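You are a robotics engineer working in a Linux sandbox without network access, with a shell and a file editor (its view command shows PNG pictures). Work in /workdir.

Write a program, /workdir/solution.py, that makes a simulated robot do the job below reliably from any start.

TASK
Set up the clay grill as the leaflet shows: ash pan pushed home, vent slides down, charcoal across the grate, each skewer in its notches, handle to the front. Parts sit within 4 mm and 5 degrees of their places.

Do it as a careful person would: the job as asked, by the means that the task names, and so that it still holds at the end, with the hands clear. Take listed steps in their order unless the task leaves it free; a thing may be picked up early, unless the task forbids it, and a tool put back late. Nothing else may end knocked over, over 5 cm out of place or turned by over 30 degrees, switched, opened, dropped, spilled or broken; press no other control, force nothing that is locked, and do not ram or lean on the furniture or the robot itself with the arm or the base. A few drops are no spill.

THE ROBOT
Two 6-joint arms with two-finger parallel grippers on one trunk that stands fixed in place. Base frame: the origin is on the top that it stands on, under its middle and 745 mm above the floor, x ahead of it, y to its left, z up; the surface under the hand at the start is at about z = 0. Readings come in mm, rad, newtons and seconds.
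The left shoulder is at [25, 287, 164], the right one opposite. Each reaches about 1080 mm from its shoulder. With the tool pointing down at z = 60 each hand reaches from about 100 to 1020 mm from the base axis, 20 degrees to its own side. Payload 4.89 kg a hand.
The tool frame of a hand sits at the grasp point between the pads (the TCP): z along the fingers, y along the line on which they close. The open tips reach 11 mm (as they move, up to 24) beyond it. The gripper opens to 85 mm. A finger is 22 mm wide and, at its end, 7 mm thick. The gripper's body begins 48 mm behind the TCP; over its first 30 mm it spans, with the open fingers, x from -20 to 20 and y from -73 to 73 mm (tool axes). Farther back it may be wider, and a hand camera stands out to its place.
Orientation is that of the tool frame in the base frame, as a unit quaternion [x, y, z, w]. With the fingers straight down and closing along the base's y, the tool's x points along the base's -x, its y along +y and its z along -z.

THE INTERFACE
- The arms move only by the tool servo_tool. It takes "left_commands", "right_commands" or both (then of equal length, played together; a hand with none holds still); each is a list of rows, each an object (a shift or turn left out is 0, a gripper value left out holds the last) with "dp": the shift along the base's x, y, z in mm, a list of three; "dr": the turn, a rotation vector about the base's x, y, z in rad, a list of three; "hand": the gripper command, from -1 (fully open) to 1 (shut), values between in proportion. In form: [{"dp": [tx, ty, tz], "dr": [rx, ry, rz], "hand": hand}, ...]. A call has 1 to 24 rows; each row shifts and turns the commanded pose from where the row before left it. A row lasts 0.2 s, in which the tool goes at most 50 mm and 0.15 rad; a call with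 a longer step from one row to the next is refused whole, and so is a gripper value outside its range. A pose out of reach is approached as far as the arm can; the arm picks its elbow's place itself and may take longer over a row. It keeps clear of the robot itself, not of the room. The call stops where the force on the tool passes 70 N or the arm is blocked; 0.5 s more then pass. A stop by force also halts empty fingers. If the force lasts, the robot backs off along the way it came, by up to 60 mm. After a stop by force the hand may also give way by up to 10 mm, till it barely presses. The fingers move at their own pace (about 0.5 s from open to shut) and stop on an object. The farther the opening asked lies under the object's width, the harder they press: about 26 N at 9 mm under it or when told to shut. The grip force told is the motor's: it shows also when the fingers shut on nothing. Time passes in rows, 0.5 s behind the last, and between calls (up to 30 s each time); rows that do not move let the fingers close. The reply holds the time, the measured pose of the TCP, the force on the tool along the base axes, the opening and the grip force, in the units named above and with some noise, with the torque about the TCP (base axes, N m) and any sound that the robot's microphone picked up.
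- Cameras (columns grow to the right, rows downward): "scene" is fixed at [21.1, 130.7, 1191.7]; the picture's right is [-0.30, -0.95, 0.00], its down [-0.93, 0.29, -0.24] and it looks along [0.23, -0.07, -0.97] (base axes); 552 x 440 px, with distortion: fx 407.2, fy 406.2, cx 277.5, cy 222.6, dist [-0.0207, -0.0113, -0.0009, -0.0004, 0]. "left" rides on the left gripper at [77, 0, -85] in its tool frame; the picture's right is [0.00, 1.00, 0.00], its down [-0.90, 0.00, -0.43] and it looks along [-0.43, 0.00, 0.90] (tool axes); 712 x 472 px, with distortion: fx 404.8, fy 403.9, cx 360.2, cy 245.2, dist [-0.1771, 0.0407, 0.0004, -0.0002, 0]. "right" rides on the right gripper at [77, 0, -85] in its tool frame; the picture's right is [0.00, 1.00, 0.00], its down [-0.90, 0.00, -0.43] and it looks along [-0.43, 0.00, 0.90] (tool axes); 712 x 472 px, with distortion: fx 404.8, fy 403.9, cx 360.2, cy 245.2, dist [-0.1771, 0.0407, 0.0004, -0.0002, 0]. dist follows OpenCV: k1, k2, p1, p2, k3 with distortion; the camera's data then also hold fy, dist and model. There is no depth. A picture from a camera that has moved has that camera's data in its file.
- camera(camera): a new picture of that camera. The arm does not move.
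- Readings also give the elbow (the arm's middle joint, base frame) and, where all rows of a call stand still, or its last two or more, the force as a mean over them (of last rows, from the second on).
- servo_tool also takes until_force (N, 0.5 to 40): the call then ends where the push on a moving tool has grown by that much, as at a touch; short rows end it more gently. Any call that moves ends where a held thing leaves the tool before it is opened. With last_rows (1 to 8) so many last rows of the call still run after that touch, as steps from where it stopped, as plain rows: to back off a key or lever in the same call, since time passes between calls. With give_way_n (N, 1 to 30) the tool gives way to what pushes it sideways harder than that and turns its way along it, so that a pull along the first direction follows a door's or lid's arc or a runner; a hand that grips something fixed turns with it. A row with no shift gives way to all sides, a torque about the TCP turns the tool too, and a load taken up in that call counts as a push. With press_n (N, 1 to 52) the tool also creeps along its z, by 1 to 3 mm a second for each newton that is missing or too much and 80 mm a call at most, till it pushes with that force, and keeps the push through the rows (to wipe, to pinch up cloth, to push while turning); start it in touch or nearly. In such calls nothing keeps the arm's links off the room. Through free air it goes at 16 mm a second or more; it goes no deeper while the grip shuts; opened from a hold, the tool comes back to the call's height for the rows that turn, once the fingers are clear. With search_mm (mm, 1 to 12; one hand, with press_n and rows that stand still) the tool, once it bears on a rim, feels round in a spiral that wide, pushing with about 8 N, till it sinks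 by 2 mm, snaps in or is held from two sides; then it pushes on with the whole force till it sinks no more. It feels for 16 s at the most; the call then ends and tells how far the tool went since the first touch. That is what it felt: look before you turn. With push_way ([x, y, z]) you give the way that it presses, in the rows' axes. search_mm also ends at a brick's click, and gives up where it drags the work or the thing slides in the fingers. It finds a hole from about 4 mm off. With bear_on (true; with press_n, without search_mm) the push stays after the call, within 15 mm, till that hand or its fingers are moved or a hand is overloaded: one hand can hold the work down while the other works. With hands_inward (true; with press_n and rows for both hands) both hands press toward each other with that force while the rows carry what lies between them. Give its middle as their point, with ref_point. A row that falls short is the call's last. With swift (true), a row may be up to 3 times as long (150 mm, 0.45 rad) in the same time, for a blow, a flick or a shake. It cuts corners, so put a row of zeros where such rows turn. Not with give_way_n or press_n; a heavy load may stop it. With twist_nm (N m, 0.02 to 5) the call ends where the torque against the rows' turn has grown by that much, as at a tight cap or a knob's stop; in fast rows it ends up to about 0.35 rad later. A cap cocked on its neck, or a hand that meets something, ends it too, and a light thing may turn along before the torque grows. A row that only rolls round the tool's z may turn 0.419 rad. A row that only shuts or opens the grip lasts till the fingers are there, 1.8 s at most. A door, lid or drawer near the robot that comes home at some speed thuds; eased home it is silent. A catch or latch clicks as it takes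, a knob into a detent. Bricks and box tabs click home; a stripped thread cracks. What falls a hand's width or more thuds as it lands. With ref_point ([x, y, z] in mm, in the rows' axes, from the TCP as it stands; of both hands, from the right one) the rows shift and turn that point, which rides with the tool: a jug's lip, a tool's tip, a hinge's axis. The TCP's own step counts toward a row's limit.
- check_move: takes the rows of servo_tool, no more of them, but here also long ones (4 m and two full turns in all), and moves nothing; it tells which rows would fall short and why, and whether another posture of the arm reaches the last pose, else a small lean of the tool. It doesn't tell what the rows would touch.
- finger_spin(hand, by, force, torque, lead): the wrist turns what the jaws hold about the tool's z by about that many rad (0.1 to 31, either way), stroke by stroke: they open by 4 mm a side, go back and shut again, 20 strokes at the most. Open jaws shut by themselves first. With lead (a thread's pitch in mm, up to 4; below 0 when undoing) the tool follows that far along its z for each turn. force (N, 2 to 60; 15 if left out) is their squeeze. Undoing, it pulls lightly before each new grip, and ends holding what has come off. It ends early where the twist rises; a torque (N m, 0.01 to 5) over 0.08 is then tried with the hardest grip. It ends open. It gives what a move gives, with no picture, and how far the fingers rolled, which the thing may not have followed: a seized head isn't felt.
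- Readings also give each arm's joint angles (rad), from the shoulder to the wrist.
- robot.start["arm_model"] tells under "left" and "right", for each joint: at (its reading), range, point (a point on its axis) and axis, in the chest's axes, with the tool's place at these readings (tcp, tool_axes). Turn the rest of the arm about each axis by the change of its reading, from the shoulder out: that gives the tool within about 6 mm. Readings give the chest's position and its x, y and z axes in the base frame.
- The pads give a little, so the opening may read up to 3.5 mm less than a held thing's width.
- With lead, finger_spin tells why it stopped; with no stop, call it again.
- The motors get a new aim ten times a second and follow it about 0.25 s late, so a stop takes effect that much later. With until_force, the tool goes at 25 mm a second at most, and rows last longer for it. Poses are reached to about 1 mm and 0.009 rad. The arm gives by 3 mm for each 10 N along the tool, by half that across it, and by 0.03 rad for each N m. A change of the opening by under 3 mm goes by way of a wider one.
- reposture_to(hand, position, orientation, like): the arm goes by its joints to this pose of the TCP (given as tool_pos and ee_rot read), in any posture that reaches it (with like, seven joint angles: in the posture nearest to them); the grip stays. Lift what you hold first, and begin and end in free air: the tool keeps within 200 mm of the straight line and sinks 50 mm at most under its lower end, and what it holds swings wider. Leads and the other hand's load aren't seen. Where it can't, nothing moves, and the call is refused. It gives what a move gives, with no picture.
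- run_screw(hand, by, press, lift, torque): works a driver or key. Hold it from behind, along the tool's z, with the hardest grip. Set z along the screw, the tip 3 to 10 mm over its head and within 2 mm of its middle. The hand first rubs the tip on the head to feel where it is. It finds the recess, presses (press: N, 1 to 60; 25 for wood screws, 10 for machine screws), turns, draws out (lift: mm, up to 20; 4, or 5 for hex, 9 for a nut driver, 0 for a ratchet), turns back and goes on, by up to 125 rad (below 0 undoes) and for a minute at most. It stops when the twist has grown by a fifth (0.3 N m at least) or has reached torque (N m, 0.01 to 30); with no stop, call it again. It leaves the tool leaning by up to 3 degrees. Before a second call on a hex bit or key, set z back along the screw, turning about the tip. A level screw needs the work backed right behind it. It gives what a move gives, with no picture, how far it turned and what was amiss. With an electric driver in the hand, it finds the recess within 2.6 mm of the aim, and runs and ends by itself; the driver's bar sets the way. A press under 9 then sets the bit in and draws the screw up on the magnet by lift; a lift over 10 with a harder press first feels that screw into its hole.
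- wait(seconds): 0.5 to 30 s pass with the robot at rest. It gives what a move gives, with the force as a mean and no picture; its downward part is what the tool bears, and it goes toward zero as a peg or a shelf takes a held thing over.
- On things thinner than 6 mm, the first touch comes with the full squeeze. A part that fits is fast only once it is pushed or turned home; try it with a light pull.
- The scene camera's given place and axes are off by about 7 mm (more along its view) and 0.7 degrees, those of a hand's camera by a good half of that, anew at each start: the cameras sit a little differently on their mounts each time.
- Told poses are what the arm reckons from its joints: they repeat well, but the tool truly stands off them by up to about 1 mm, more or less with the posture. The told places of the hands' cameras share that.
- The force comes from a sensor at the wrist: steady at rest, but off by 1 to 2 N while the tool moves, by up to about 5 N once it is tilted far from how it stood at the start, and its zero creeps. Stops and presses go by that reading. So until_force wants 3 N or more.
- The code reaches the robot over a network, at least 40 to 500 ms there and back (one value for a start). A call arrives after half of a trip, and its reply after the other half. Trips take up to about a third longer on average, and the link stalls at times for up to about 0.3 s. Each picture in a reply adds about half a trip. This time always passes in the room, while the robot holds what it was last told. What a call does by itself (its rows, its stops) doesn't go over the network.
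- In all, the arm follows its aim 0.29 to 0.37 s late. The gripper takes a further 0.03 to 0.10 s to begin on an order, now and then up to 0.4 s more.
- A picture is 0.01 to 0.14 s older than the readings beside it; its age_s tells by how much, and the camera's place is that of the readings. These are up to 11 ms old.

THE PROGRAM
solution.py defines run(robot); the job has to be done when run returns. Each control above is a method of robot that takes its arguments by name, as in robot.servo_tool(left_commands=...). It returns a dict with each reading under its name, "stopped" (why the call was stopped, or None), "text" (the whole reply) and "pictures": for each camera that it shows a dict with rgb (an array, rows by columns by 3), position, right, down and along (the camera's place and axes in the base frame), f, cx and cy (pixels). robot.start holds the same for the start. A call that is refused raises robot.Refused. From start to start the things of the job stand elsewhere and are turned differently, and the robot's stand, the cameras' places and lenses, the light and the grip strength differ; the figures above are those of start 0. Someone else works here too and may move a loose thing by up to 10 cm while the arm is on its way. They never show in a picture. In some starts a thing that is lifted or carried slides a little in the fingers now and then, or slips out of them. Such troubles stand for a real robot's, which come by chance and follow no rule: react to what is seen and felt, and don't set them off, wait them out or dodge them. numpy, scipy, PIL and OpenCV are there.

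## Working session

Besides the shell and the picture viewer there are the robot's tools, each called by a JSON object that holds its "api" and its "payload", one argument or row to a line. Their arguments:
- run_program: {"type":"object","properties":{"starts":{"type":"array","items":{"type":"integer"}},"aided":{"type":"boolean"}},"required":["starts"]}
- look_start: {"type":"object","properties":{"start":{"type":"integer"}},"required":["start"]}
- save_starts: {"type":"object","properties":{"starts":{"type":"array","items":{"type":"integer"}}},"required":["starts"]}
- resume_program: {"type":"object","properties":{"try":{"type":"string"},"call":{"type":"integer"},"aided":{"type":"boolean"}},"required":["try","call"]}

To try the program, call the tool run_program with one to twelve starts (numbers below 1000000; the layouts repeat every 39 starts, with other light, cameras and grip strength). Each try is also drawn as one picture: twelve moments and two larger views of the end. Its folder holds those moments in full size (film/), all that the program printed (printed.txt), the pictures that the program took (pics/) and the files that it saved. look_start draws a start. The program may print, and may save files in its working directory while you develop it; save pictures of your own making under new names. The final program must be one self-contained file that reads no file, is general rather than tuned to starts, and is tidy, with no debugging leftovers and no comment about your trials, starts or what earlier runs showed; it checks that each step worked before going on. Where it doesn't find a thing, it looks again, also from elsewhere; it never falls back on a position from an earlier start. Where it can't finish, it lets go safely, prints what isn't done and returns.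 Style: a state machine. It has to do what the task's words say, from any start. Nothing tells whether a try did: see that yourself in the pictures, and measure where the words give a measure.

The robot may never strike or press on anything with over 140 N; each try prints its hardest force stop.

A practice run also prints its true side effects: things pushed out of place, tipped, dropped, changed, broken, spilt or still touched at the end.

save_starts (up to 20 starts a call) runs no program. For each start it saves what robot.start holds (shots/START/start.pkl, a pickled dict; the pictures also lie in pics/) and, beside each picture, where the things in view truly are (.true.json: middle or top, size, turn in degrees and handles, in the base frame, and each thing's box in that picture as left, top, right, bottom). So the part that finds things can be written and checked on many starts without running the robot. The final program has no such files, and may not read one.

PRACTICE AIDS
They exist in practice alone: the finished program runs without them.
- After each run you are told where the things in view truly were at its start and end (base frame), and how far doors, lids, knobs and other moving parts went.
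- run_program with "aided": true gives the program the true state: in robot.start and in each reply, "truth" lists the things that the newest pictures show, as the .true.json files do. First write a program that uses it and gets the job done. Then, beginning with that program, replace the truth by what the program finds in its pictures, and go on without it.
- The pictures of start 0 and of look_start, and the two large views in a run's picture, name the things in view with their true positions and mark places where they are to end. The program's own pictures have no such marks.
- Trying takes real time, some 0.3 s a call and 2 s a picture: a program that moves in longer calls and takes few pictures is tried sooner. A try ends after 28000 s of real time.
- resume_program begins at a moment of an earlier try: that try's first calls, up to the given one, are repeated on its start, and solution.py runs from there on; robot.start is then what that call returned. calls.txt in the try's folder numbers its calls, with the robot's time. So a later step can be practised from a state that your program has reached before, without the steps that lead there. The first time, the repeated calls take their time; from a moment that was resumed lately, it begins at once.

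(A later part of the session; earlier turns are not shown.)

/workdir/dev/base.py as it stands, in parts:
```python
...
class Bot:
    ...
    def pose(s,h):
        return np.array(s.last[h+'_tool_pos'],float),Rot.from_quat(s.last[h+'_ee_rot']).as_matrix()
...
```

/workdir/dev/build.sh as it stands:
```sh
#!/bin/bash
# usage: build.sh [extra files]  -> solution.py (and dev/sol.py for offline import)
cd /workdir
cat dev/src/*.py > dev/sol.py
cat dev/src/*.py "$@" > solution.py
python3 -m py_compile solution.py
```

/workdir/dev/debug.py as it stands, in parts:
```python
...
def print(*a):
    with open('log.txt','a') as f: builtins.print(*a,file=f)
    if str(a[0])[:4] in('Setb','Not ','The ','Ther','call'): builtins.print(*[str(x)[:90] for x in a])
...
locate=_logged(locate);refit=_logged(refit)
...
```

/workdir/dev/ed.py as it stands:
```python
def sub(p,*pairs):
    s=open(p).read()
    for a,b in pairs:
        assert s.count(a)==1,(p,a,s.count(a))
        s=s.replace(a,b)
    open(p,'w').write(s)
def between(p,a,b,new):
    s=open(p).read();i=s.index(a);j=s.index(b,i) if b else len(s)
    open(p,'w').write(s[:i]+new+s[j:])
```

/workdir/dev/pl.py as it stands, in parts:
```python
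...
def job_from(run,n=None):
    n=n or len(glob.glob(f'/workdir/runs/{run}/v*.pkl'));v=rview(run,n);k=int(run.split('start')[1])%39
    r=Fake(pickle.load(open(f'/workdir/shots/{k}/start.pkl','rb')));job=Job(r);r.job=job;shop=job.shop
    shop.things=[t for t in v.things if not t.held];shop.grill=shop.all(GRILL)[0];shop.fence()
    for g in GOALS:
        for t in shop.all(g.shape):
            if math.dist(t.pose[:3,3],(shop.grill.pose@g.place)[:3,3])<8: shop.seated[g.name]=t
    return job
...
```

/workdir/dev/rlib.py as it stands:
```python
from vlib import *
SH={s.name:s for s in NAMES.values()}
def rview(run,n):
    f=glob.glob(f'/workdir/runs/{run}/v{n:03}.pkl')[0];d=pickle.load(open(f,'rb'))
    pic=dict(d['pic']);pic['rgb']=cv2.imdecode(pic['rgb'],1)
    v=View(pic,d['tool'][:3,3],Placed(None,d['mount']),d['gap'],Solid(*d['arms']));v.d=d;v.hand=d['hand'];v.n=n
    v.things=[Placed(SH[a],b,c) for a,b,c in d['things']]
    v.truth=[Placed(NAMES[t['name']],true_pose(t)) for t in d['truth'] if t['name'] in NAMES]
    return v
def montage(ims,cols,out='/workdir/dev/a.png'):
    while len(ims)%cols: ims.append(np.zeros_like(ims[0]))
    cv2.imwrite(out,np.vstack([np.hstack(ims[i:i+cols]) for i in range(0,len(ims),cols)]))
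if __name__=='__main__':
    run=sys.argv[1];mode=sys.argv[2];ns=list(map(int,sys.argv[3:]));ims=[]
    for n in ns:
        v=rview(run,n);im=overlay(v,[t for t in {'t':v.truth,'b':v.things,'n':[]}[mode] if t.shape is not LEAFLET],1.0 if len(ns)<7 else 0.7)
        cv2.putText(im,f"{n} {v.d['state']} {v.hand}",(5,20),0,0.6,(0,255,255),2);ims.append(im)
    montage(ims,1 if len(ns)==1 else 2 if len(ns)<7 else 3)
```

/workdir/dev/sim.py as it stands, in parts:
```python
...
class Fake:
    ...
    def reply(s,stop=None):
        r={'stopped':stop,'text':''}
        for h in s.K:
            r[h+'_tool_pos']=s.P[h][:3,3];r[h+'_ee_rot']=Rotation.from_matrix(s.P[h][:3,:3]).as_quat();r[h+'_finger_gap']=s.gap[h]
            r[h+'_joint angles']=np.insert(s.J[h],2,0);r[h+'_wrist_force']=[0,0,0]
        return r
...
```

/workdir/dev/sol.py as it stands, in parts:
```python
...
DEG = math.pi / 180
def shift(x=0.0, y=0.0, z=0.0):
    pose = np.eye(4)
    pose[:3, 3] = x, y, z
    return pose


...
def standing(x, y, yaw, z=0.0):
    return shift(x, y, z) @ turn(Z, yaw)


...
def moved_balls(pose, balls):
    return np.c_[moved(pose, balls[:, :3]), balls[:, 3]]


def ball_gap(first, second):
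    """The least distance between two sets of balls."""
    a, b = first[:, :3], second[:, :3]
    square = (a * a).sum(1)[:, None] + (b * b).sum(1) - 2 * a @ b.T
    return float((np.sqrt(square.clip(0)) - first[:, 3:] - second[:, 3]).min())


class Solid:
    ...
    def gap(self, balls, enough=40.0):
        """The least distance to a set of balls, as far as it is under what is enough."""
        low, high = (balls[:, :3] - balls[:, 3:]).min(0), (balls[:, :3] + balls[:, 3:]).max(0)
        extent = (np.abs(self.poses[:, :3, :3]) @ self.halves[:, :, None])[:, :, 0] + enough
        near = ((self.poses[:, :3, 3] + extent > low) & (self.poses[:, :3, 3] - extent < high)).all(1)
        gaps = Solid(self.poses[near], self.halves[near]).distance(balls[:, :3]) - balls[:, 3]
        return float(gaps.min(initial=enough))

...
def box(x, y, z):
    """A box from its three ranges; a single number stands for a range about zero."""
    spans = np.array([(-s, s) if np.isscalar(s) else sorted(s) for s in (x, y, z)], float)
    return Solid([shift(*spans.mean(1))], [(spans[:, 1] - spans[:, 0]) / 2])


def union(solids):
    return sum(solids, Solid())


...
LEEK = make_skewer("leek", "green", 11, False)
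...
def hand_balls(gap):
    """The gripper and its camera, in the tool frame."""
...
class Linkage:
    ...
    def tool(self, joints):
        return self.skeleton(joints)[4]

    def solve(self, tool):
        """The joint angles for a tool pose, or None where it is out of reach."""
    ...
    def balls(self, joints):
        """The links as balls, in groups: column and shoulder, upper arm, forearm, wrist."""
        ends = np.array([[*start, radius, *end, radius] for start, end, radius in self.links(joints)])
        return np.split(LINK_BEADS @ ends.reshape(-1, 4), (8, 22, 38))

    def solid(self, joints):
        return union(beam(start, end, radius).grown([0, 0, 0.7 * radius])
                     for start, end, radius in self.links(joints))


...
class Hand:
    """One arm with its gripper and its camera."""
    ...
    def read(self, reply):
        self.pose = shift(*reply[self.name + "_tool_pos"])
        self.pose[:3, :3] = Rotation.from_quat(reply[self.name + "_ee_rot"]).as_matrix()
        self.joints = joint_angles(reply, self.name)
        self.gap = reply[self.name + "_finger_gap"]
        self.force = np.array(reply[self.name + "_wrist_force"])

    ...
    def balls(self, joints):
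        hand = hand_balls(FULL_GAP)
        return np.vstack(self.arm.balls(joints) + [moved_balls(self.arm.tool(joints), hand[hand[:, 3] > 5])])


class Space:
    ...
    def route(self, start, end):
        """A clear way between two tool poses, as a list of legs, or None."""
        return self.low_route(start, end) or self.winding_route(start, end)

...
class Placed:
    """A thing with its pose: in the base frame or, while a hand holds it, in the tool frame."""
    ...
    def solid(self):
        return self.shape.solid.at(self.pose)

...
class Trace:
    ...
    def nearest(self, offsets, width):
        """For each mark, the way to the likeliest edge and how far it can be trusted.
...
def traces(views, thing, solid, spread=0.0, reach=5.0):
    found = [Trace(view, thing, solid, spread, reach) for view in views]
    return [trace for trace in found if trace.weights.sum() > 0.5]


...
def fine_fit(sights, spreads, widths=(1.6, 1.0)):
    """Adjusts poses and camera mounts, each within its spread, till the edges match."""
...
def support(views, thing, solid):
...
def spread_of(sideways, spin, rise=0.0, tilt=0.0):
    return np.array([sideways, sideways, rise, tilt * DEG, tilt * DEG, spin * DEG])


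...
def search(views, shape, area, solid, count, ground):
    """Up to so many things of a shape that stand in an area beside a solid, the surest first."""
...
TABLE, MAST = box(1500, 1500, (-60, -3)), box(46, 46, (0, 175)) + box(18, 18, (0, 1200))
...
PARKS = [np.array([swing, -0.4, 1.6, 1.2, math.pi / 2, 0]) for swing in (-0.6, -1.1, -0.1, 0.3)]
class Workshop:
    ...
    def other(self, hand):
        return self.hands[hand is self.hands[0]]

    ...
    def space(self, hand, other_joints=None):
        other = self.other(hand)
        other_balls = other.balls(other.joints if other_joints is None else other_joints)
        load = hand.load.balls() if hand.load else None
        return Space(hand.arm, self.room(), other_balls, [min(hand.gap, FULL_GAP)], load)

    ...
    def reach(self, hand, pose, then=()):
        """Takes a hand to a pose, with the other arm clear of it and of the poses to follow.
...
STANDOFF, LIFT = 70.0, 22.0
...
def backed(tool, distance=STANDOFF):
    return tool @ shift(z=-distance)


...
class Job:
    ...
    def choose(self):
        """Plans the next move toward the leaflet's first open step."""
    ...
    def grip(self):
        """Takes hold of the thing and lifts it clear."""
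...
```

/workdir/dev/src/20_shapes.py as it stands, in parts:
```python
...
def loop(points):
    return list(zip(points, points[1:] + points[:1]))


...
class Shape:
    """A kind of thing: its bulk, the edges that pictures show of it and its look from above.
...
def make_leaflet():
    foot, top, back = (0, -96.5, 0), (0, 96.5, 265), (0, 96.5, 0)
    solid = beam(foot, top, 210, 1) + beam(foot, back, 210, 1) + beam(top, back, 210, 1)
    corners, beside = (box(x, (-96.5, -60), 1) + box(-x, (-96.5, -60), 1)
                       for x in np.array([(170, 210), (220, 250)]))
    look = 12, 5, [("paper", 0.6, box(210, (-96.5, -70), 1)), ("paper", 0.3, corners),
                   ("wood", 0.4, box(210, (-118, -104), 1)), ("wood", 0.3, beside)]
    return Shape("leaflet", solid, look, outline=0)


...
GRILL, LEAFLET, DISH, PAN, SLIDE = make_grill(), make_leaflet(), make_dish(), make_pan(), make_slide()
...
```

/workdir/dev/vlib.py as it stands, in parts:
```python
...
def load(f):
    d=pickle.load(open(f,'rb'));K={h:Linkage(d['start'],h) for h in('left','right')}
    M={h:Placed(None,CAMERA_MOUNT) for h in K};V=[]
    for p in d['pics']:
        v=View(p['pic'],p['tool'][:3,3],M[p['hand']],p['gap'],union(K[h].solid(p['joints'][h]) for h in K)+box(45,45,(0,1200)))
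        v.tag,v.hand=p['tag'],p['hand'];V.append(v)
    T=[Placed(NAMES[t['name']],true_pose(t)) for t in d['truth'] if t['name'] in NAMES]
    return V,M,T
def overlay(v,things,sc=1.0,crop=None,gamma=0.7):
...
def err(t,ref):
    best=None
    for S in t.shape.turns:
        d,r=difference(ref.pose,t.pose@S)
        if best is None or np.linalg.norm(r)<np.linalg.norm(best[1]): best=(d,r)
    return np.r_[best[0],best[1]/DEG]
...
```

```bash
cd /workdir; grep -B7 -A6 Setback runs/018_start35/log.txt | cut -c1-220; echo; grep -A14 -m1 "PLAN leek" runs/018_start37/log.txt | cut -c1-220; grep -h -E "MOVED|not seated" runs/018_start{2,3,6,35,37,38}/log.txt | cut -c1-120
```

```text
    fit v[53, 54] grill s=0.98 last=[0.96, 100.0] d=[-0.2  0.3  0. ] r=[0.  0.  0.2] vs truth [ 0.1 -0.4  4.9] yaw 0.0 tilt 0.0/0
    fit v[53, 54] rim frame s=0.98 last=[0.99, 358.92] d=[ 1.1 -0.8  0.1] r=[-0.  -0.  -0.3] vs truth [ 0.1 -0.2 -0.4] yaw -0.2 tilt 0.0/0
    VERIFY rim frame [0.7 1.1 0.7] [ 0.  -0.  -0.3]
[245 t=509] PLAN notched bar at [557.6 330.3   0. ] -> back bar left lean 0 x [-1.  0. -0.] open 30 cost 4.8 cpu 1.6
    fit v[55] notched bar s=0.98 last=[0.98, 312.02] d=[-0.7 -0.3  0.3] r=[0. 0. 0.] vs truth [-0.1  0.   0.3] yaw -0.0 tilt 0.0/0
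    fit v[55, 56] notched bar s=0.97 last=[0.95, 248.07] d=[ 0.3 -0.1  0.3] r=[0. 0. 0.] vs truth [ 0.2 -0.1  0.6] yaw 0.0 tilt 0.0/0
      stop: stopped in row 8 (left hand): touch [-1.5 -0.5 -0.8] at  []
Setback: the left hand stopped on its way: stopped in row 8 (left hand): the force on the tool changed by as much as was asked; the commanded pose now lies on the row's line, as far along as the tool got
   found [] cpu 0.0
[255 t=526] PLAN notched bar at [557.2 329.9   0.6] -> back bar left lean 0 x [ 1. -0. -0.] open 30 cost 4.6 cpu 1.6
    fit v[57] notched bar s=0.99 last=[0.99, 314.94] d=[0.2 0.4 0.3] r=[ 0.   0.  -0.1] vs truth [0.4 0.3 0.9] yaw -0.1 tilt 0.0/0
    fit v[57, 58] notched bar s=0.98 last=[0.97, 249.15] d=[-0.2  0.1  0.4] r=[0. 0. 0.] vs truth [0.2 0.4 1.3] yaw -0.0 tilt 0.0/0
    gap 12.0
    fit v[59] notched bar held s=0.96 last=[0.96, 124.01] d=[ 1.   0.1 -0. ] r=[ 0.1  0.5 -0. ] vs truth [-0.   1.1  1.9] yaw -0.2 tilt 0.6/1

[363 t=778] PLAN leek skewer at [ 356.8 -428.    11. ] -> [ 560.  -333.9] left lean 0 x [-0. -1. -0.] open 22 cost 14.6 cpu 1.7
    fit v[79] leek skewer s=0.96 last=[0.96, 86.0] d=[0.1 0.3 0.6] r=[ 0.   0.  -0.6] vs truth [-0.4 -0.4 -0.4] yaw -0.1 tilt 0.0/1
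    fit v[79, 80] leek skewer s=0.98 last=[0.96, 79.0] d=[0.1 0.1 0.4] r=[ 0.  0. -0.] vs truth [-0.4 -0.3 -0. ] yaw -0.1 tilt 0.0/1
    gap 3.1
    fit v[81] leek skewer held s=0.95 last=[0.95, 65.0] d=[-1.3 -0.1  1.8] r=[-0.  -1.1 -0. ] vs truth [-1.5 -1.  -2.7] yaw -0.3 tilt 1.2/1
      stop: stopped in row 13 (left hand): touch [ 0.6 -0.2  1.2] at [ 0.6 -0.4 -0.9] [ 0.2  0.3 -0.3] []
    seated off [ 0.6 -0.4 -0.9] [ 0.2  0.3 -0.3] force [ 0.6 -0.2  1.2] tries 0
[384 t=824] PLAN leek skewer at [ 560.  -333.9   11. ] -> leek skewer right lean 20 x [-0.   0.9  0.3] open 22 cost 4.7 cpu 1.0
Setback: there is no way to the leek skewer
   found [] cpu 0.0
[387 t=829] PLAN leek skewer at [ 560.  -333.9   11. ] -> leek skewer right lean 20 x [-0.   0.9  0.3] open 22 cost 5.9 cpu 1.0
Setback: there is no way to the leek skewer
   found [] cpu 0.0
[390 t=834] PLAN leek skewer at [ 560.  -333.9   11. ] -> leek skewer right lean 30 x [-0.   0.9  0.5] open 22 cost 5.9 cpu 1.1
Setback: there is no way to the leek skewer
   MOVED approach leek skewer [575.0, -451.0, 11.0] 120.0 tilt 0
    not seated, try 1
   MOVED verify fire grate [411.0, -72.0, 69.0] -90.0 tilt 0
   MOVED approach charcoal log [279.0, -300.0, 18.0] -90.0 tilt 0
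   MOVED approach charcoal log [602.0, 27.0, 18.0] 120.0 tilt 0
    not seated, try 1
   MOVED approach charcoal log [279.0, -174.0, 18.0] 90.0 tilt 0
   MOVED approach ash pan [279.0, -214.0, 15.0] -120.0 tilt 0
   MOVED align leaflet [694.0, 4.0, 133.0] -91.0 tilt 0
```

```bash
cd /workdir/dev; cat pl.py | head -40; cat sim.py | head -70; sed -n '146,168p' ../runs/018_start3/calls.txt | tr '\n' ';'
```

```text
from sim import *
from rlib import rview,glob
def job_from(run,n=None):
    n=n or len(glob.glob(f'/workdir/runs/{run}/v*.pkl'));v=rview(run,n);k=int(run.split('start')[1])%39
    r=Fake(pickle.load(open(f'/workdir/shots/{k}/start.pkl','rb')));job=Job(r);r.job=job;shop=job.shop
    shop.things=[t for t in v.things if not t.held];shop.grill=shop.all(GRILL)[0];shop.fence()
    for g in GOALS:
        for t in shop.all(g.shape):
            if math.dist(t.pose[:3,3],(shop.grill.pose@g.place)[:3,3])<8: shop.seated[g.name]=t
    return job
def why(arm,solid,tool,gaps,other=None):
    j=arm.solve(tool)
    if j is None: return 'noIK'
    sh,up,fo,wr=arm.balls(j);hand=moved_balls(tool,np.vstack([hand_balls(g) for g in gaps]));bulk=hand[hand[:,3]>5];links=np.r_[up,fo,wr]
    d=dict(h_up=ball_gap(bulk,up)-38,h_sh=ball_gap(bulk,sh)-20,wr=ball_gap(wr,np.r_[sh,up])-36,room=solid.gap(hand),links=solid.gap(links)-10)
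    if other is not None: d['other']=ball_gap(np.r_[links,bulk],other)-45
    k=min(d,key=d.get);return f'{k}:{d[k]:.0f}'
if __name__=='__main__':
  for run in sys.argv[1:]:
    job=job_from(run);shop=job.shop;goal=next(g for g in GOALS if g.name not in shop.seated)
    for t in shop.loose(goal.shape):
        print(run,goal.name,t.pose[:3,3],yaw_of(t.pose)/DEG)
        for hand in shop.hands:
            o=shop.other(hand);rows=Counter()
            for g in GRIPS[t.shape]:
                room,poses=pick_room(hand.arm,shop.room(t),t,g)
                if room>1.5:
                    w=max((min((why(hand.arm,Solid(),p,[85],o.balls(J)) for p in (poses[0],*poses[-2:])),key=lambda s:float(s.split(':')[1])) for J in PARKS),key=lambda s:float(s.split(':')[1]))
                    rows['ok '+w+' wait=%d'%job.planner.can_wait(hand,poses)]+=1
                else: rows['/'.join(why(hand.arm,shop.room(t),p,[g.opening]) for p in(poses[0],poses[-1]))]+=1
            print('  ',hand.name,dict(rows))
    print('  plan',job.planner.next_move(goal) is not None)
"""planning-level simulation: python3 sim.py [-v] N.."""
import sol
from p1 import *
class Fake:
    class Refused(Exception): pass
    def __init__(s,start):
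        s.start=start;s.K={h:Linkage(start,h) for h in('left','right')};s.rows=0
        s.P={h:Hand(s,h).pose for h in s.K};s.gap={h:85.0 for h in s.K};s.J={h:joint_angles(start,h) for h in s.K}
    def reply(s,stop=None):
        r={'stopped':stop,'text':''}
        for h in s.K:
            r[h+'_tool_pos']=s.P[h][:3,3];r[h+'_ee_rot']=Rotation.from_matrix(s.P[h][:3,:3]).as_quat();r[h+'_finger_gap']=s.gap[h]
            r[h+'_joint angles']=np.insert(s.J[h],2,0);r[h+'_wrist_force']=[0,0,0]
        return r
    def wait(s,**k): return s.reply()
    def check_move(s,**k): return s.reply()
    def servo_tool(s,left_commands=None,right_commands=None,**k):
        h='left' if left_commands else 'right'
        for row in left_commands or right_commands:
            s.rows+=1
            if 'hand' in row:
                g=42.5*(1-row['hand']);s.gap[h]=g if g>0.5 else s.job.plan.grip.width
            if 'dp' in row:
                P=turn(row['dr'],1)@s.P[h];P[:3,3]=s.P[h][:3,3]+row['dp'];J=s.K[h].solve(P)
                if J is None or np.abs(J-s.J[h]).max()>0.9: return s.reply('fell short (sim)')
                s.P[h]=P;s.J[h]=J
        return s.reply()
def desc(p):
    z=p.grip.tool[:3,2]
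    return f'{p.hand.name[0]}{round(math.degrees(math.acos(-z[2])))}/{p.cost:.0f}'
def simulate(n,out,edit=None):
    shop0=shop_for(n);r=Fake(shop0.robot.start);job=Job(r);r.job=job;shop=job.shop
    shop.things=shop0.things;shop.fence();g=shop.all(GRILL)[0]
    if abs(wrapped(yaw_of(g.pose)+math.pi/2))>1.5 and not hasattr(Job,'turn_grill'): g.pose=g.pose@turn(Z,math.pi)
    if edit: edit(shop)
    sol.locate=sol.refit=sol.support=lambda *a:Support(1.0,100);sol.calibrate_by_grill=lambda *a:1.0
    Workshop.look=lambda s,h:type('V',(),dict(mount=h.mount))()
    sol.print=lambda *a:out.append('<'+' '.join(map(str,a))+'>')
    job.views=shop.survey(SURVEY);job.calibrate();shop.grill=g
    for s in set(job.missing()): PARTS[s]-=job.missing()[s]
    if not hasattr(Job,'_choose'): Job._choose=Job.choose
    def choose(j):
        r=Job._choose(j);p=j.plan
        if r==j.approach: out.append(p.goal.name.split()[-1][:3]+':'+desc(p) if p.goal.name else f'[{p.thing.shape.name.split()[-1]} {desc(p)} ->{p.goal.place[:2,3].round()}]')
        return r
    Job.choose=choose
    job.survey=job.choose
    job.run();return job
if __name__=='__main__':
  P0=PARTS.copy()
  for n in map(int,sys.argv[1:]):
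    out=[];t0=time.time();PARTS.clear();PARTS.update(P0);job=simulate(n,out)
    print(n,round(time.time()-t0),job.robot.rows,' '.join(out).replace('<The grill is set up.>','OK'),flush=True)
146 312.6 s servo_tool;147 312.8 s camera;148 314.9 s servo_tool;149 316.8 s servo_tool;150 320.4 s servo_tool;151 321.8 s servo_tool;152 323.0 s wait;153 324.0 s servo_tool;154 325.0 s servo_tool;155 326.8 s servo_tool;156 327.9 s servo_tool;157 329.1 s wait;158 330.1 s servo_tool;159 331.9 s servo_tool;160 333.2 s servo_tool;161 334.4 s servo_tool;162 335.6 s servo_tool;163 336.9 s wait;164 337.9 s servo_tool;165 338.9 s servo_tool;166 340.7 s servo_tool;167 346.4 s servo_tool;168 350.2 s servo_tool;
```

```bash
cd /workdir/dev; export OMP_NUM_THREADS=1; cat >> pl.py <<'E'
def with_arms(run,n):
    job=job_from(run,n);v=rview(run,n);shop=job.shop;r=job.robot
    for i,h in enumerate(shop.hands):
        if h.name==v.hand: J=h.arm.solve(v.d['tool'])
        else:
            from scipy.optimize import least_squares
            J=min((least_squares(lambda j:(h.arm.solid(j).poses[:,:3,3]-v.arms.poses[8*i:8*i+8,:3,3]).ravel(),p) for p in PARKS),key=lambda s:s.cost).x
        r.J[h.name]=J;r.P[h.name]=h.arm.tool(J);h.read(r.reply());h.aim=h.pose
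    return job
def terms(hand,other,tool):
    j=hand.arm.solve(tool);sh,up,fo,wr=hand.arm.balls(j);H=moved_balls(tool,hand_balls(85.0));bulk=H[H[:,3]>5];links=np.r_[up,fo,wr]
    return j.round(2),tool[:3,3].round(),np.round([ball_gap(bulk,up),ball_gap(bulk,sh),ball_gap(wr,np.r_[sh,up]),ball_gap(np.r_[links,bulk],other.balls(other.joints)),MAST.gap(np.r_[links,bulk],200)])
E
cat > q1.py <<'E'
from pl import *
job=with_arms('018_start3',34);shop=job.shop
print([(h.name,h.joints.round(2),h.pose[:3,3].round()) for h in shop.hands])
job.choose();p=job.plan;print(p.thing.pose[:3,3],p.hand.name)
mv=Hand.move
def move(h,path,**k):
    print('leg',h.name,len(path))
    for P in path[::2]+path[-1:]: print('    ',*terms(h,shop.other(h),P))
    mv(h,path,**k)
Hand.move=move
shop.reach(p.hand,backed(p.thing.pose@p.grip.tool,STANDOFF+0.7*p.thing.shape.radius),p.poses)
E
python q1.py | head -60
```

```text
[('left', array([ 0.97,  0.6 ,  1.26,  1.84,  1.98, -2.21]), array([ 429., -190.,  176.])), ('right', array([-0.6 , -0.41,  1.61,  1.21,  1.57,  0.  ]), array([ 383., -479.,  455.]))]
[ 216.72 -331.62   17.8 ] left
leg right 5
     [-0.58 -0.36  1.56  1.21  1.57  0.02] [ 401. -482.  460.] [291. 374. 292. 154. 142.]
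     [-0.54 -0.26  1.48  1.22  1.57  0.06] [ 437. -489.  470.] [303. 407. 292. 149. 165.]
     [-0.51 -0.17  1.38  1.22  1.57  0.1 ] [ 473. -495.  480.] [311. 441. 292. 142. 189.]
     [-0.51 -0.17  1.38  1.22  1.57  0.1 ] [ 473. -495.  480.] [311. 441. 292. 142. 189.]
leg right 14
     [-0.44 -0.17  1.38  1.22  1.57  0.1 ] [ 477. -469.  480.] [311. 441. 292. 148. 187.]
     [-0.31 -0.17  1.37  1.21  1.57  0.1 ] [ 480. -415.  480.] [311. 441. 292. 154. 186.]
     [-0.18 -0.17  1.37  1.21  1.57  0.1 ] [ 476. -361.  480.] [311. 441. 292. 125. 189.]
     [-0.06 -0.16  1.37  1.21  1.57  0.1 ] [ 465. -308.  480.] [311. 441. 292. 101. 187.]
     [ 0.07 -0.16  1.37  1.21  1.57  0.1 ] [ 447. -257.  480.] [310. 441. 292.  92. 187.]
     [ 0.2  -0.16  1.37  1.21  1.57  0.1 ] [ 423. -209.  480.] [310. 441. 292.  71. 189.]
     [ 0.33 -0.16  1.37  1.21  1.57  0.1 ] [ 393. -164.  480.] [310. 442. 292.  61. 194.]
     [ 0.4  -0.16  1.37  1.21  1.57  0.1 ] [ 376. -143.  480.] [310. 442. 292.  54. 197.]
leg right 5
     [ 0.38 -0.21  1.42  1.21  1.57  0.08] [ 362. -155.  475.] [307. 425. 292.  54. 196.]
     [ 0.34 -0.3   1.52  1.21  1.57  0.04] [ 334. -179.  465.] [297. 391. 292.  35. 194.]
     [ 0.3  -0.4   1.6   1.2   1.57 -0.  ] [ 307. -203.  455.] [284. 358. 292.  25. 192.]
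     [ 0.3  -0.4   1.6   1.2   1.57 -0.  ] [ 307. -203.  455.] [284. 358. 292.  25. 192.]
leg left 13
     [ 0.98  0.61  1.26  1.85  1.94 -2.13] [ 415. -201.  171.] [433. 585. 291.  25.  74.]
     [ 1.01  0.61  1.27  1.88  1.85 -1.96] [ 386. -222.  160.] [434. 586. 292.  29.  71.]
     [ 1.03  0.62  1.27  1.9   1.76 -1.8 ] [ 357. -243.  152.] [436. 587. 292.  32.  67.]
     [ 1.05  0.62  1.28  1.93  1.67 -1.64] [ 326. -263.  145.] [438. 589. 292.  37.  64.]
     [ 1.07  0.63  1.28  1.95  1.59 -1.48] [ 295. -282.  140.] [439. 593. 292.  43.  61.]
     [ 1.09  0.63  1.29  1.98  1.5  -1.32] [ 262. -300.  137.] [440. 596. 292.  52.  59.]
     [ 1.11  0.64  1.29  2.    1.41 -1.16] [ 230. -317.  136.] [440. 602. 292.  62.  57.]
     [ 1.11  0.64  1.29  2.    1.41 -1.16] [ 230. -317.  136.] [440. 602. 292.  62.  57.]
leg left 1
     [ 1.11  0.64  1.29  2.    1.41 -1.16] [ 230. -317.  136.] [440. 602. 292.  62.  57.]
     [ 1.11  0.64  1.29  2.    1.41 -1.16] [ 230. -317.  136.] [440. 602. 292.  62.  57.]
```

```bash
cd /workdir/dev; export OMP_NUM_THREADS=1; cat > q2.py <<'E'
from pl import *
job=with_arms('018_start37',81);shop=job.shop;r=job.robot
L,R=shop.hands
t=Placed(LEEK,standing(560,-333.9,120*DEG,11));shop.things.append(t)
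P=shift(z=25+70-45)@L.pose;r.P['left']=P;r.J['left']=L.arm.solve(P);L.read(r.reply());L.aim=L.pose
print([(h.name,h.joints.round(2),h.pose[:3,3].round()) for h in shop.hands])
print(terms(L,R,L.pose))
for J in PARKS: print(J,terms(L,R,L.arm.tool(J))[1:],shop.space(L).route(L.aim,L.arm.tool(J)) is not None)
E
python q2.py | head -60
```

```text
Traceback (most recent call last):
  File "/workdir/dev/q2.py", line 5, in <module>
    P=shift(z=25+70-45)@L.pose;r.P['left']=P;r.J['left']=L.arm.solve(P);L.read(r.reply());L.aim=L.pose
                                                                               ~~~~~~~^^
  File "/workdir/dev/sim.py", line 13, in reply
    r[h+'_joint angles']=np.insert(s.J[h],2,0);r[h+'_wrist_force']=[0,0,0]
                         ~~~~~~~~~^^^^^^^^^^^^
IndexError: index 2 is out of bounds for axis 0 with size 1
```

```bash
cd /workdir/dev; export OMP_NUM_THREADS=1; cat > q2.py <<'E'
from pl import *
job=with_arms('018_start37',81);shop=job.shop;r=job.robot
L,R=shop.hands
t=Placed(LEEK,standing(560,-333.9,120*DEG,11));shop.things.append(t)
print([(h.name,h.joints.round(2),h.pose[:3,3].round()) for h in shop.hands],L.arm.limits.round(2).tolist())
for z in (-25,0,20,45): print(z,L.arm.solve(shift(z=z)@L.pose))
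print(terms(L,R,L.pose))
E
python q2.py | head -60
```

```text
[('left', array([ 0.9 ,  1.24,  0.34,  1.58,  1.57, -1.72]), array([ 511., -363.,   52.])), ('right', array([-0.1 , -0.4 ,  1.6 ,  1.2 ,  1.57,  0.  ]), array([ 372., -316.,  455.]))] [[-2.97, 2.97], [-1.66, 1.95], [0.03, 2.86], [-1.15, 4.76], [-2.97, 2.97], [-3.05, 3.05]]
-25 [ 0.9   1.25  0.39  1.64  1.57 -1.72]
0 [ 0.9   1.24  0.34  1.58  1.57 -1.72]
20 [ 0.9   1.24  0.29  1.53  1.57 -1.72]
45 None
(array([ 0.9 ,  1.24,  0.34,  1.58,  1.57, -1.72]), array([ 511., -363.,   52.]), array([398., 761., 291., 153.,  84.]))
```

```bash
cd /workdir/dev; export OMP_NUM_THREADS=1; python - <<'E'
from rlib import *
for n in list(range(35,75))+[667,668]:
    d=pickle.load(open(f'/workdir/runs/018_start0/v{n:03}.pkl','rb'));print(n,d['hand'][0],d['tool'][:3,3].round().astype(int).tolist(),end='; ')
E
tail -5 ../runs/018_start0/log.txt | cut -c1-200
```

```text
35 r [566, -48, 116]; 36 r [530, -79, 130]; 37 r [469, -67, 270]; 38 r [541, -67, 197]; 39 r [396, -68, 197]; 40 l [252, 111, 370]; 41 l [517, 111, 370]; 42 l [252, 398, 370]; 43 l [517, 399, 370]; 44 r [252, -177, 372]; 45 r [518, -177, 371]; 46 r [254, -465, 370]; 47 r [518, -465, 370]; 48 l [252, 86, 292]; 49 l [473, 88, 292]; 50 l [694, 88, 292]; 51 l [253, 328, 291]; 52 l [474, 328, 291]; 53 l [693, 327, 291]; 54 r [253, -153, 291]; 55 r [473, -152, 290]; 56 r [694, -153, 290]; 57 r [253, -393, 291]; 58 r [474, -393, 290]; 59 r [693, -393, 291]; 60 l [254, 67, 221]; 61 l [435, 67, 222]; 62 l [616, 66, 222]; 63 l [252, 264, 221]; 64 l [434, 264, 221]; 65 l [616, 264, 221]; 66 l [253, 462, 221]; 67 l [424, 439, 221]; 68 l [606, 438, 221]; 69 r [253, -131, 222]; 70 r [435, -132, 221]; 71 r [616, -131, 221]; 72 r [253, -330, 221]; 73 r [435, -330, 221]; 74 r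 [616, -330, 222]; 667 r [253, -528, 220]; 668 r [435, -528, 221]; Setback: the right hand stopped on its way: stopped in row 7 (right hand): the arm was blocked (hand on something outside); the commanded pose is now the measured one
      stop: stopped in row 7 (right hand): the arm was blocked (hand on something outside); the commanded pose is now the measured one [-1.6  0.1 -0.3] at  []
Setback: the right hand stopped on its way: stopped in row 7 (right hand): the arm was blocked (hand on something outside); the commanded pose is now the measured one
Not done: ash pan, right vent slide, left vent slide, grate, left log, right log, middle log, rim frame, back bar, front bar, dumpling skewer, leek skewer, meatball skewer
calls 1553 pics 668 time 3008.4 cpu 255.984162755
```

```bash
cd /workdir/dev; export OMP_NUM_THREADS=1; cat ortho.py; python rlib.py 018_start0 n 47 59 74 668
```

```text
from rlib import *
def ortho(v,P,xr,yr,z,sc=8,gamma=0.6,axes='xy'):
    xs,ys=np.meshgrid(np.arange(xr[0],xr[1],1/sc),np.arange(yr[1],yr[0],-1/sc))
    c={'xy':(xs,ys,0*xs+z),'xz':(xs,0*xs+z,ys),'yz':(0*xs+z,xs,ys)}[axes]
    px=v.project(moved(P,np.dstack(c).reshape(-1,3)))[0].reshape(*xs.shape,2)
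    im=sample(v.rgb,px)[:,:,::-1];im=(255*(im/np.percentile(im,99.5)).clip(0,1)**gamma).astype(np.uint8).copy()
    for x in range(int(np.ceil(xr[0]/5))*5,int(xr[1]),5):
        u=int((x-xr[0])*sc);cv2.line(im,(u,0),(u,10),(0,0,255),1)
        if x%10==0: cv2.putText(im,str(x),(u-10,24),0,0.4,(0,0,255),1)
    for y in range(int(np.ceil(yr[0]/5))*5,int(yr[1]),5):
        u=int((yr[1]-y)*sc);cv2.line(im,(0,u),(10,u),(0,0,255),1)
        if y%10==0: cv2.putText(im,str(y),(12,u+4),0,0.4,(0,0,255),1)
    return im
if __name__=='__main__':
    ims=[]
    for run,n in(('013_start15',31),('013_start4',34)):
        v=rview(run,n);t=[t for t in v.things if t.shape is GRATE][0]
        ims.append(ortho(v,t.pose,(-50,50),(-35,35),22,7))
    montage(ims,2)
```

View /workdir/dev/a.png

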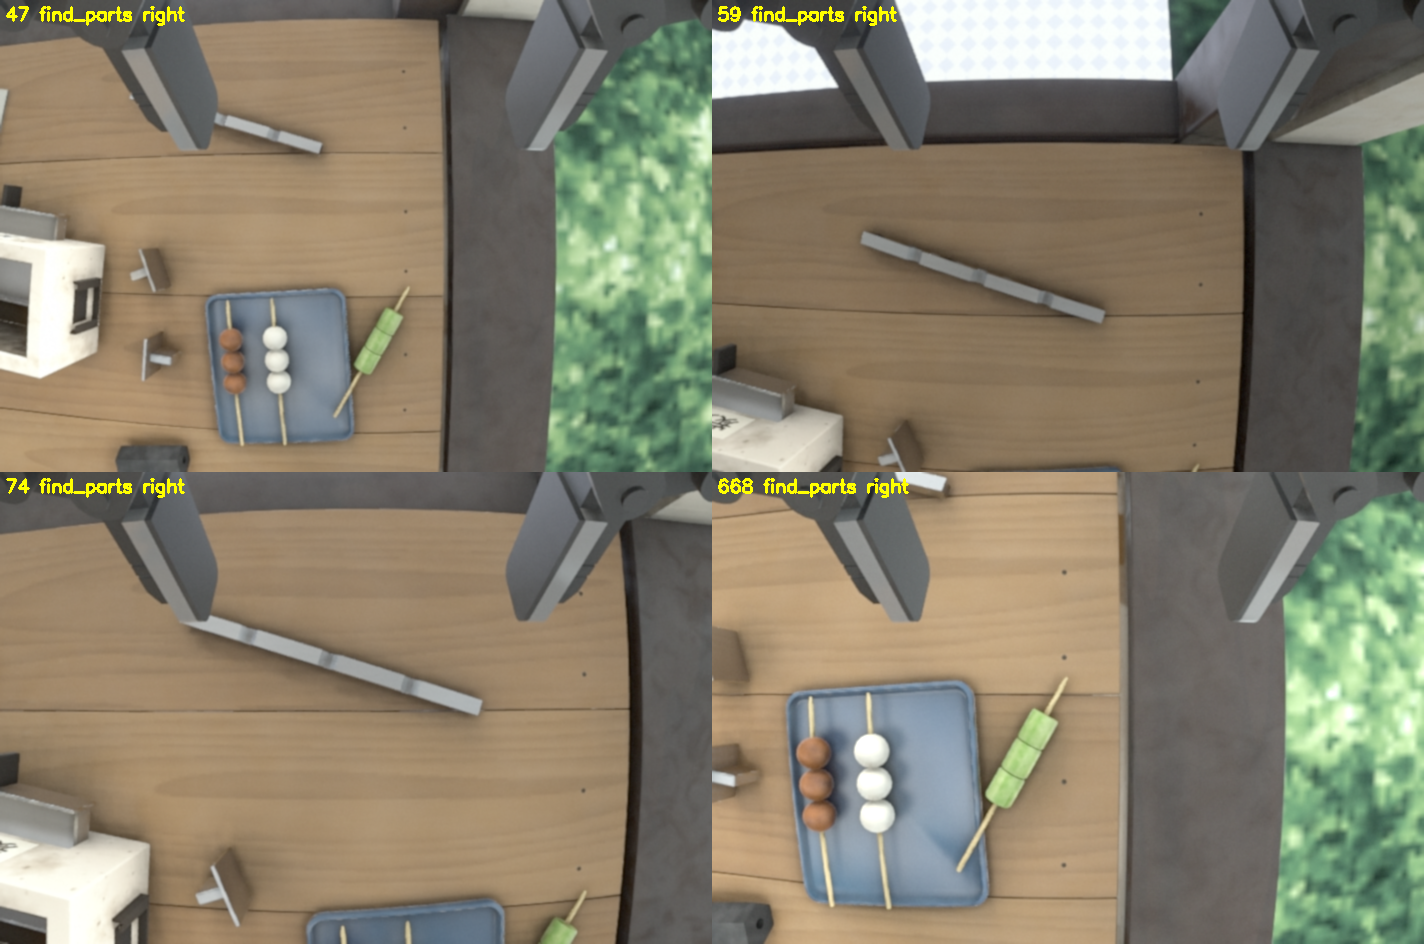

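```bash
cd /workdir/dev; export OMP_NUM_THREADS=1; cat >> rlib.py <<'E'
def survey_views(run,upto=14):
    V=[rview(run,n) for n in range(1,upto+1)];M={}
    for n in range(upto+1,60):
        d=pickle.load(open(f'/workdir/runs/{run}/v{n:03}.pkl','rb'));M.setdefault(d['hand'],Placed(None,d['mount']))
        if len(M)==2: break
    for v in V: v.mount=M.get(v.hand,v.mount)
    return V
E
python - <<'E'
from ed import *
sub('src/20_shapes.py',
('''    return Shape("leaflet", solid, look, outline=0)''','''    sheet = loop([(-210, -96.5, 0), (210, -96.5, 0), (210, 96.5, 265), (-210, 96.5, 265)])
    return Shape("leaflet", solid, look, sheet, outline=0, spacing=6)'''))
E
cd ..; dev/build.sh dev/debug.py; cd dev; cat > l1.py <<'E'
from rlib import *
ims=[]
for run in sys.argv[1:]:
    V=survey_views(run);v=rview(run,15);L=[t for t in v.things if t.shape is LEAFLET][0]
    T=[t for w in V for t in w.truth if t.shape is LEAFLET][0];e0=err(L,T)
    s=locate(V,L,union(t.solid() for t in v.things if t.shape is GRILL),spread_of(5,1.5));print(run,e0[[0,1,5]],err(L,T)[[0,1,5]],np.round(s,2))
    ims+=[overlay(V[0],[L]),overlay(V[3],[L])]
montage(ims[:4],2)
E
python l1.py 018_start{0,35,2,3,6,19,37,38}
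```

```text
018_start0 [ 0.    4.   -1.17] [ 0.82 11.39 -0.41] [  0.58 315.13]
018_start35 [ 7.   -1.   -1.17] [ 3.38 -0.53 -0.15] [  0.72 468.73]
018_start2 [ 4.   -2.    0.17] [ 2.87 12.8   0.41] [  0.88 352.16]
018_start3 [ 2.   -3.    1.51] [ 2.54 -0.39  0.23] [  0.76 523.59]
018_start6 [ 4.    3.   -0.17] [ 3.15 11.36  0.13] [  0.75 464.93]
018_start19 [ 1.   -3.   -1.17] [2.46 0.62 0.04] [  0.63 362.55]
018_start37 [ 5.   -3.    0.83] [ 3.44 12.51 -0.06] [  0.79 393.61]
018_start38 [2.   4.   0.83] [ 3.21 13.72  0.1 ] [  0.74 221.38]
```

View /workdir/dev/a.png

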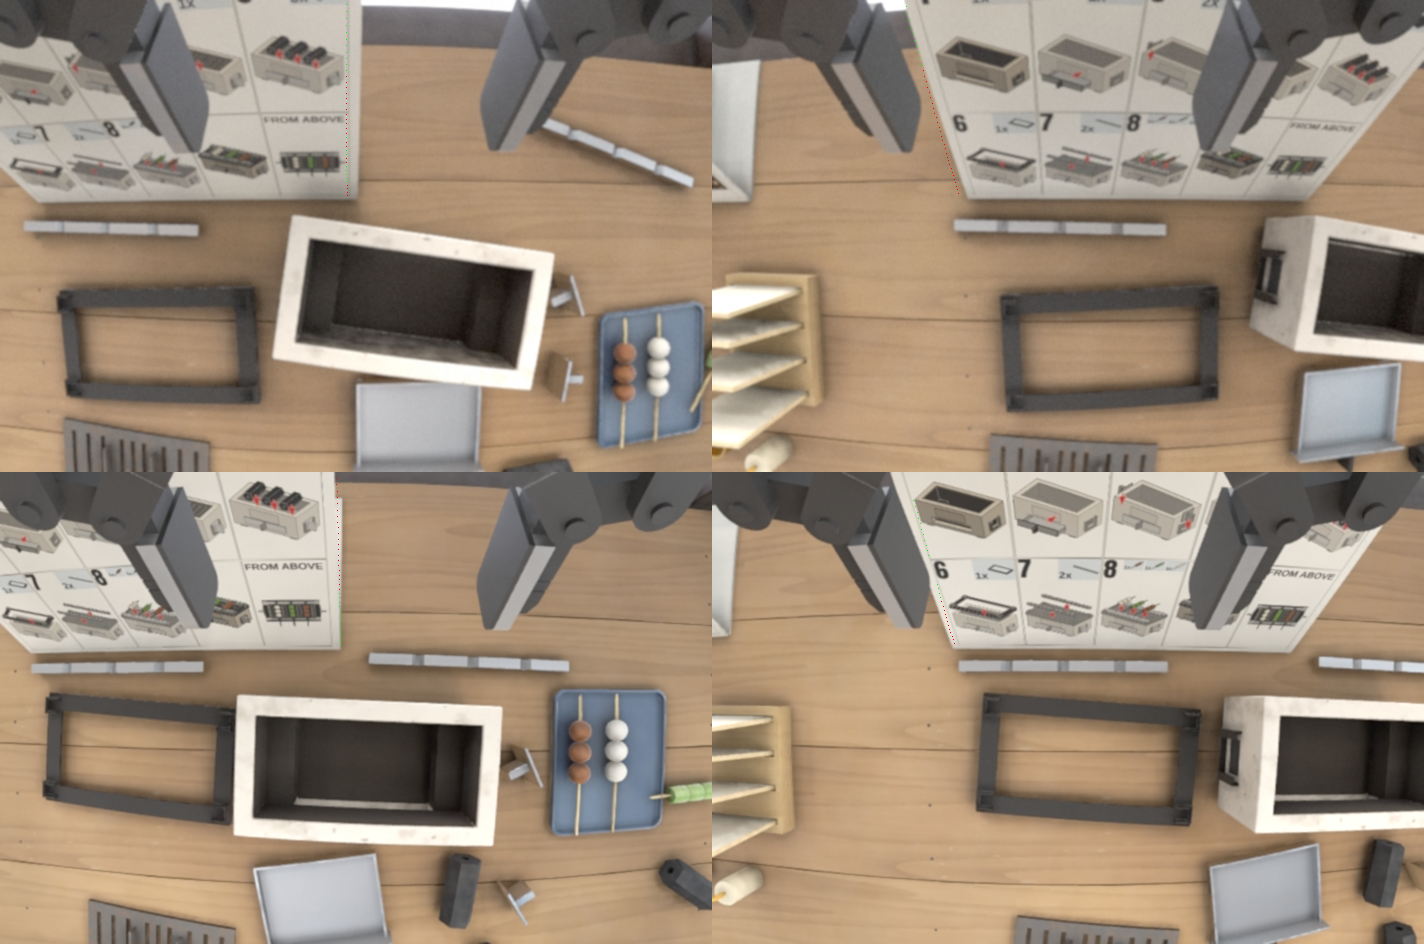

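```bash
cd /workdir/dev; export OMP_NUM_THREADS=1; cat > l2.py <<'E'
from rlib import *
D=[]
for run in sys.argv[1:]:
    V=survey_views(run);T=[t for w in V for t in w.truth if t.shape is LEAFLET][0];G=[t for w in V for t in w.truth if t.shape is GRILL][0]
    D.append(([v for v in V if v.hand=='left'],T,G.solid()))
def score(lines):
    sh=Shape('l',box(1,1,1),None,lines,outline=0,spacing=6);a=b=0
    for V,T,S in D:
        for tr in traces(V,Placed(sh,T.pose),S):
            m,k=tr.nearest(np.zeros(len(tr.weights)),0.8);a+=k@tr.weights;b+=tr.weights.sum()
    return round(a/b,2)
print('foot',[(y,score([((-200,y,1),(200,y,1))])) for y in np.arange(-104,-92,1)])
for dy in (-4,-2,0,2):
    print(dy,[(w,score([((s*w,-96.5+dy,0),(s*w,96.5+dy,265)) for s in(-1,1)])) for w in np.arange(207,213,1)])
E
python l2.py 018_start{0,35,2,3,6,19} | sed 's/np.float64//g; s/np.int64//g'
```

```text
foot [((-104), (0.09)), ((-103), (0.12)), ((-102), (0.14)), ((-101), (0.14)), ((-100), (0.14)), ((-99), (0.18)), ((-98), (0.3)), ((-97), (0.47)), ((-96), (0.58)), ((-95), (0.5)), ((-94), (0.37)), ((-93), (0.23))]
-4 [((207), (0.12)), ((208), (0.14)), ((209), (0.19)), ((210), (0.26)), ((211), (0.25)), ((212), (0.18))]
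-2 [((207), (0.12)), ((208), (0.15)), ((209), (0.18)), ((210), (0.25)), ((211), (0.22)), ((212), (0.17))]
0 [((207), (0.13)), ((208), (0.15)), ((209), (0.18)), ((210), (0.24)), ((211), (0.21)), ((212), (0.16))]
2 [((207), (0.13)), ((208), (0.15)), ((209), (0.18)), ((210), (0.22)), ((211), (0.2)), ((212), (0.17))]
```

```bash
cd /workdir/dev; export OMP_NUM_THREADS=1; python - <<'E'
from ed import *
sub('src/20_shapes.py',
('''    sheet = loop([(-210, -96.5, 0), (210, -96.5, 0), (210, 96.5, 265), (-210, 96.5, 265)])
''','''    sheet = loop([(-210, -96.5, 1.5), (210, -96.5, 1.5), (210, 94.5, 264), (-210, 94.5, 264)])
'''))
E
cd ..; dev/build.sh dev/debug.py; cd dev; sed -i 's/spread_of(5,1.5)/spread_of(3,1)/' l1.py;  python l1.py 018_start{0,35,2,3,6,19,37,38}
```

```text
018_start0 [ 0.    4.   -1.17] [-0.89 -1.05 -0.05] [  0.65 588.79]
018_start35 [ 7.   -1.   -1.17] [ 1.87 -0.28  0.01] [  0.78 657.37]
018_start2 [ 4.   -2.    0.17] [1.77 2.65 0.71] [  0.77 508.33]
018_start3 [ 2.   -3.    1.51] [ 1.08 -0.24  0.28] [  0.81 692.38]
018_start6 [ 4.    3.   -0.17] [ 1.17 11.43  0.42] [  0.79 674.  ]
018_start19 [ 1.   -3.   -1.17] [0.8  0.75 0.1 ] [  0.72 518.23]
018_start37 [ 5.   -3.    0.83] [1.7  2.09 0.1 ] [  0.73 588.89]
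018_start38 [2.   4.   0.83] [ 1.56 13.5   0.3 ] [  0.89 500.88]
```

```bash
cd /workdir/dev; export OMP_NUM_THREADS=1; cat > l1.py <<'E'
from rlib import *
for run in sys.argv[1:]:
    V=survey_views(run);v=rview(run,15);L=[t for t in v.things if t.shape is LEAFLET][0]
    T=[t for w in V for t in w.truth if t.shape is LEAFLET][0];e0=err(L,T);S=union(t.solid() for t in v.things if t.shape is GRILL);P=L.pose
    fine_fit([(V,L,S)],{L:spread_of(3,1)},(6,4,2.5,1.6));e1=err(L,T);s1=support(V,L,S)
    L.pose=P;sheet=[e for x in (210,199) for e in loop([(-x, -96.5, 1.5), (x, -96.5, 1.5), (x, 94.5, 264), (-x, 94.5, 264)])[(x<210)::1+(x<210)]]
    L.shape=Shape('l',LEAFLET.solid,None,sheet,outline=0,spacing=6)
    s=locate(V,L,S,spread_of(3,1));print(run,e0[[0,1,5]],e1[[0,1,5]],np.round(s1.share,2),err(L,T)[[0,1,5]],np.round(s,2))
E
python l1.py 018_start{0,35,2,3,6,19,37,38} 017_start{8,21,6,19} 016_start{5,15,18}
```

```text
018_start0 [ 0.    4.   -1.17] [-0.9  -0.46 -0.1 ] 0.65 [-0.94  0.24 -0.09] [  0.6  893.83]
018_start35 [ 7.   -1.   -1.17] [ 1.93 -0.13 -0.01] 0.78 [ 1.85 -0.23  0.01] [  0.73 957.15]
018_start2 [ 4.   -2.    0.17] [1.67 3.03 0.68] 0.78 [1.79 1.87 0.71] [  0.76 682.23]
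018_start3 [ 2.   -3.    1.51] [ 1.23 -0.46  0.26] 0.82 [ 1.06 -0.4   0.27] [  0.76 927.63]
018_start6 [ 4.    3.   -0.17] [1.24 5.43 0.52] 0.71 [1.04 0.33 0.39] [   0.66 1004.62]
018_start19 [ 1.   -3.   -1.17] [0.85 0.87 0.07] 0.73 [0.76 0.92 0.11] [  0.69 764.84]
018_start37 [ 5.   -3.    0.83] [ 1.36 -8.87  0.05] 0.69 [1.67 1.8  0.1 ] [  0.7  776.45]
018_start38 [2.   4.   0.83] [1.28 3.   0.28] 0.78 [1.23 2.53 0.3 ] [  0.76 702.16]
017_start8 [ 3.   -9.    0.83] [ 0.3  -9.    0.42] 0.7 [0.49 1.25 0.48] [  0.77 701.67]
017_start21 [ 0.   -5.    1.17] [ 0.78 -1.37 -0.17] 0.75 [ 0.8  -1.45 -0.2 ] [  0.72 859.64]
017_start6 [ 4.    3.   -0.17] [1.29 5.65 0.44] 0.72 [1.12 1.47 0.41] [   0.65 1008.7 ]Traceback (most recent call last):
  File "/workdir/dev/l1.py", line 3, in <module>
    V=survey_views(run);v=rview(run,15);L=[t for t in v.things if t.shape is LEAFLET][0]
  File "/workdir/dev/rlib.py", line 22, in survey_views
    d=pickle.load(open(f'/workdir/runs/{run}/v{n:03}.pkl','rb'));M.setdefault(d['hand'],Placed(None,d['mount']))
                  ~~~~^^^^^^^^^^^^^^^^^^^^^^^^^^^^^^^^^^^^^^^^^
FileNotFoundError: [Errno 2] No such file or directory: '/workdir/runs/017_start19/v020.pkl'
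```

```bash
cd /workdir; ls runs/018_start2/pics | head -5; ls runs/018_start2/pics | wc -l; du -sh runs; df -h . | tail -1; python - <<'E'
import glob,re,collections,numpy as np
A=collections.defaultdict(list);V=collections.defaultdict(list)
for f in glob.glob('runs/018_*/log.txt'):
    L=open(f).read().split('\n');name=None
    for i,l in enumerate(L):
        m=re.search(r'PLAN (.*) at .* -> (\S+)',l)
        if m: name=m[1].split()[-1] if m[2][0]!='[' else 'detour'
        if 'seated off' in l:
            d=[float(x) for x in re.findall(r'\[(.*?)\]',l)[0].split()];A[name].append((('stop' in L[i-1]),d[2] if name!='pan' else d[1]))
        if 'VERIFY' in l:
            d=[float(x) for b in re.findall(r'\[(.*?)\]',l) for x in b.split()];V[name].append(d)
for k,a in A.items():
    z=[x[1] for x in a];print(k,len(a),'no touch',sum(not x[0] for x in a),'z',min(z),np.median(z),max(z),'verify max',np.abs(V[k]).max(0) if V[k] else '', 'mean',np.mean(V[k],0).round(1) if V[k] else '')
E
```

```text
000_left.json
000_left.png
000_right.json
000_right.png
000_scene.json
170
3.1G	runs
/dev/vda        252G  4.7G   77G   6% /
pan 9 no touch 2 z -0.6 0.1 0.6 verify max [1.4 0.9 0.9 0.3 0.2 0.3] mean [ 0.1 -0.3  0.7  0.  -0.1 -0.2]
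slide 14 no touch 1 z -1.2 0.0 2.9 verify max [3.  0.9 1.4 0.2 0.6 0.2] mean [-0.1 -0.   0.1 -0.  -0.1  0. ]
grate 7 no touch 0 z 0.2 0.7 1.2 verify max [1.7 0.8 1.  0.4 0.2 0.4] mean [-0.4  0.1  0.6  0.1 -0.  -0.2]
log 19 no touch 0 z -0.7 0.0 2.0 verify max [2.9 1.3 1.6 0.4 0.4 0.9] mean [ 0.2 -0.2  0.6 -0.   0.1  0.1]
frame 6 no touch 0 z 6.0 8.850000000000001 9.2 verify max [1.8 1.1 0.9 0.2 0.3 0.3] mean [-0.4  0.3  0.6 -0.1 -0.1  0. ]
bar 12 no touch 0 z 0.8 1.5 5.2 verify max [2.3 1.  1.4 0.6 0.2 0.5] mean [-0.4  0.4  0.6 -0.  -0.1 -0. ]
skewer 16 no touch 3 z -2.6 0.15 2.3 verify max [2.  1.5 1.7 0.3 0.2 0.8] mean [-0.1  0.2  0.5  0.1 -0.  -0.1]
detour 7 no touch 0 z -0.9 0.0 1.0 verify max  mean 
```

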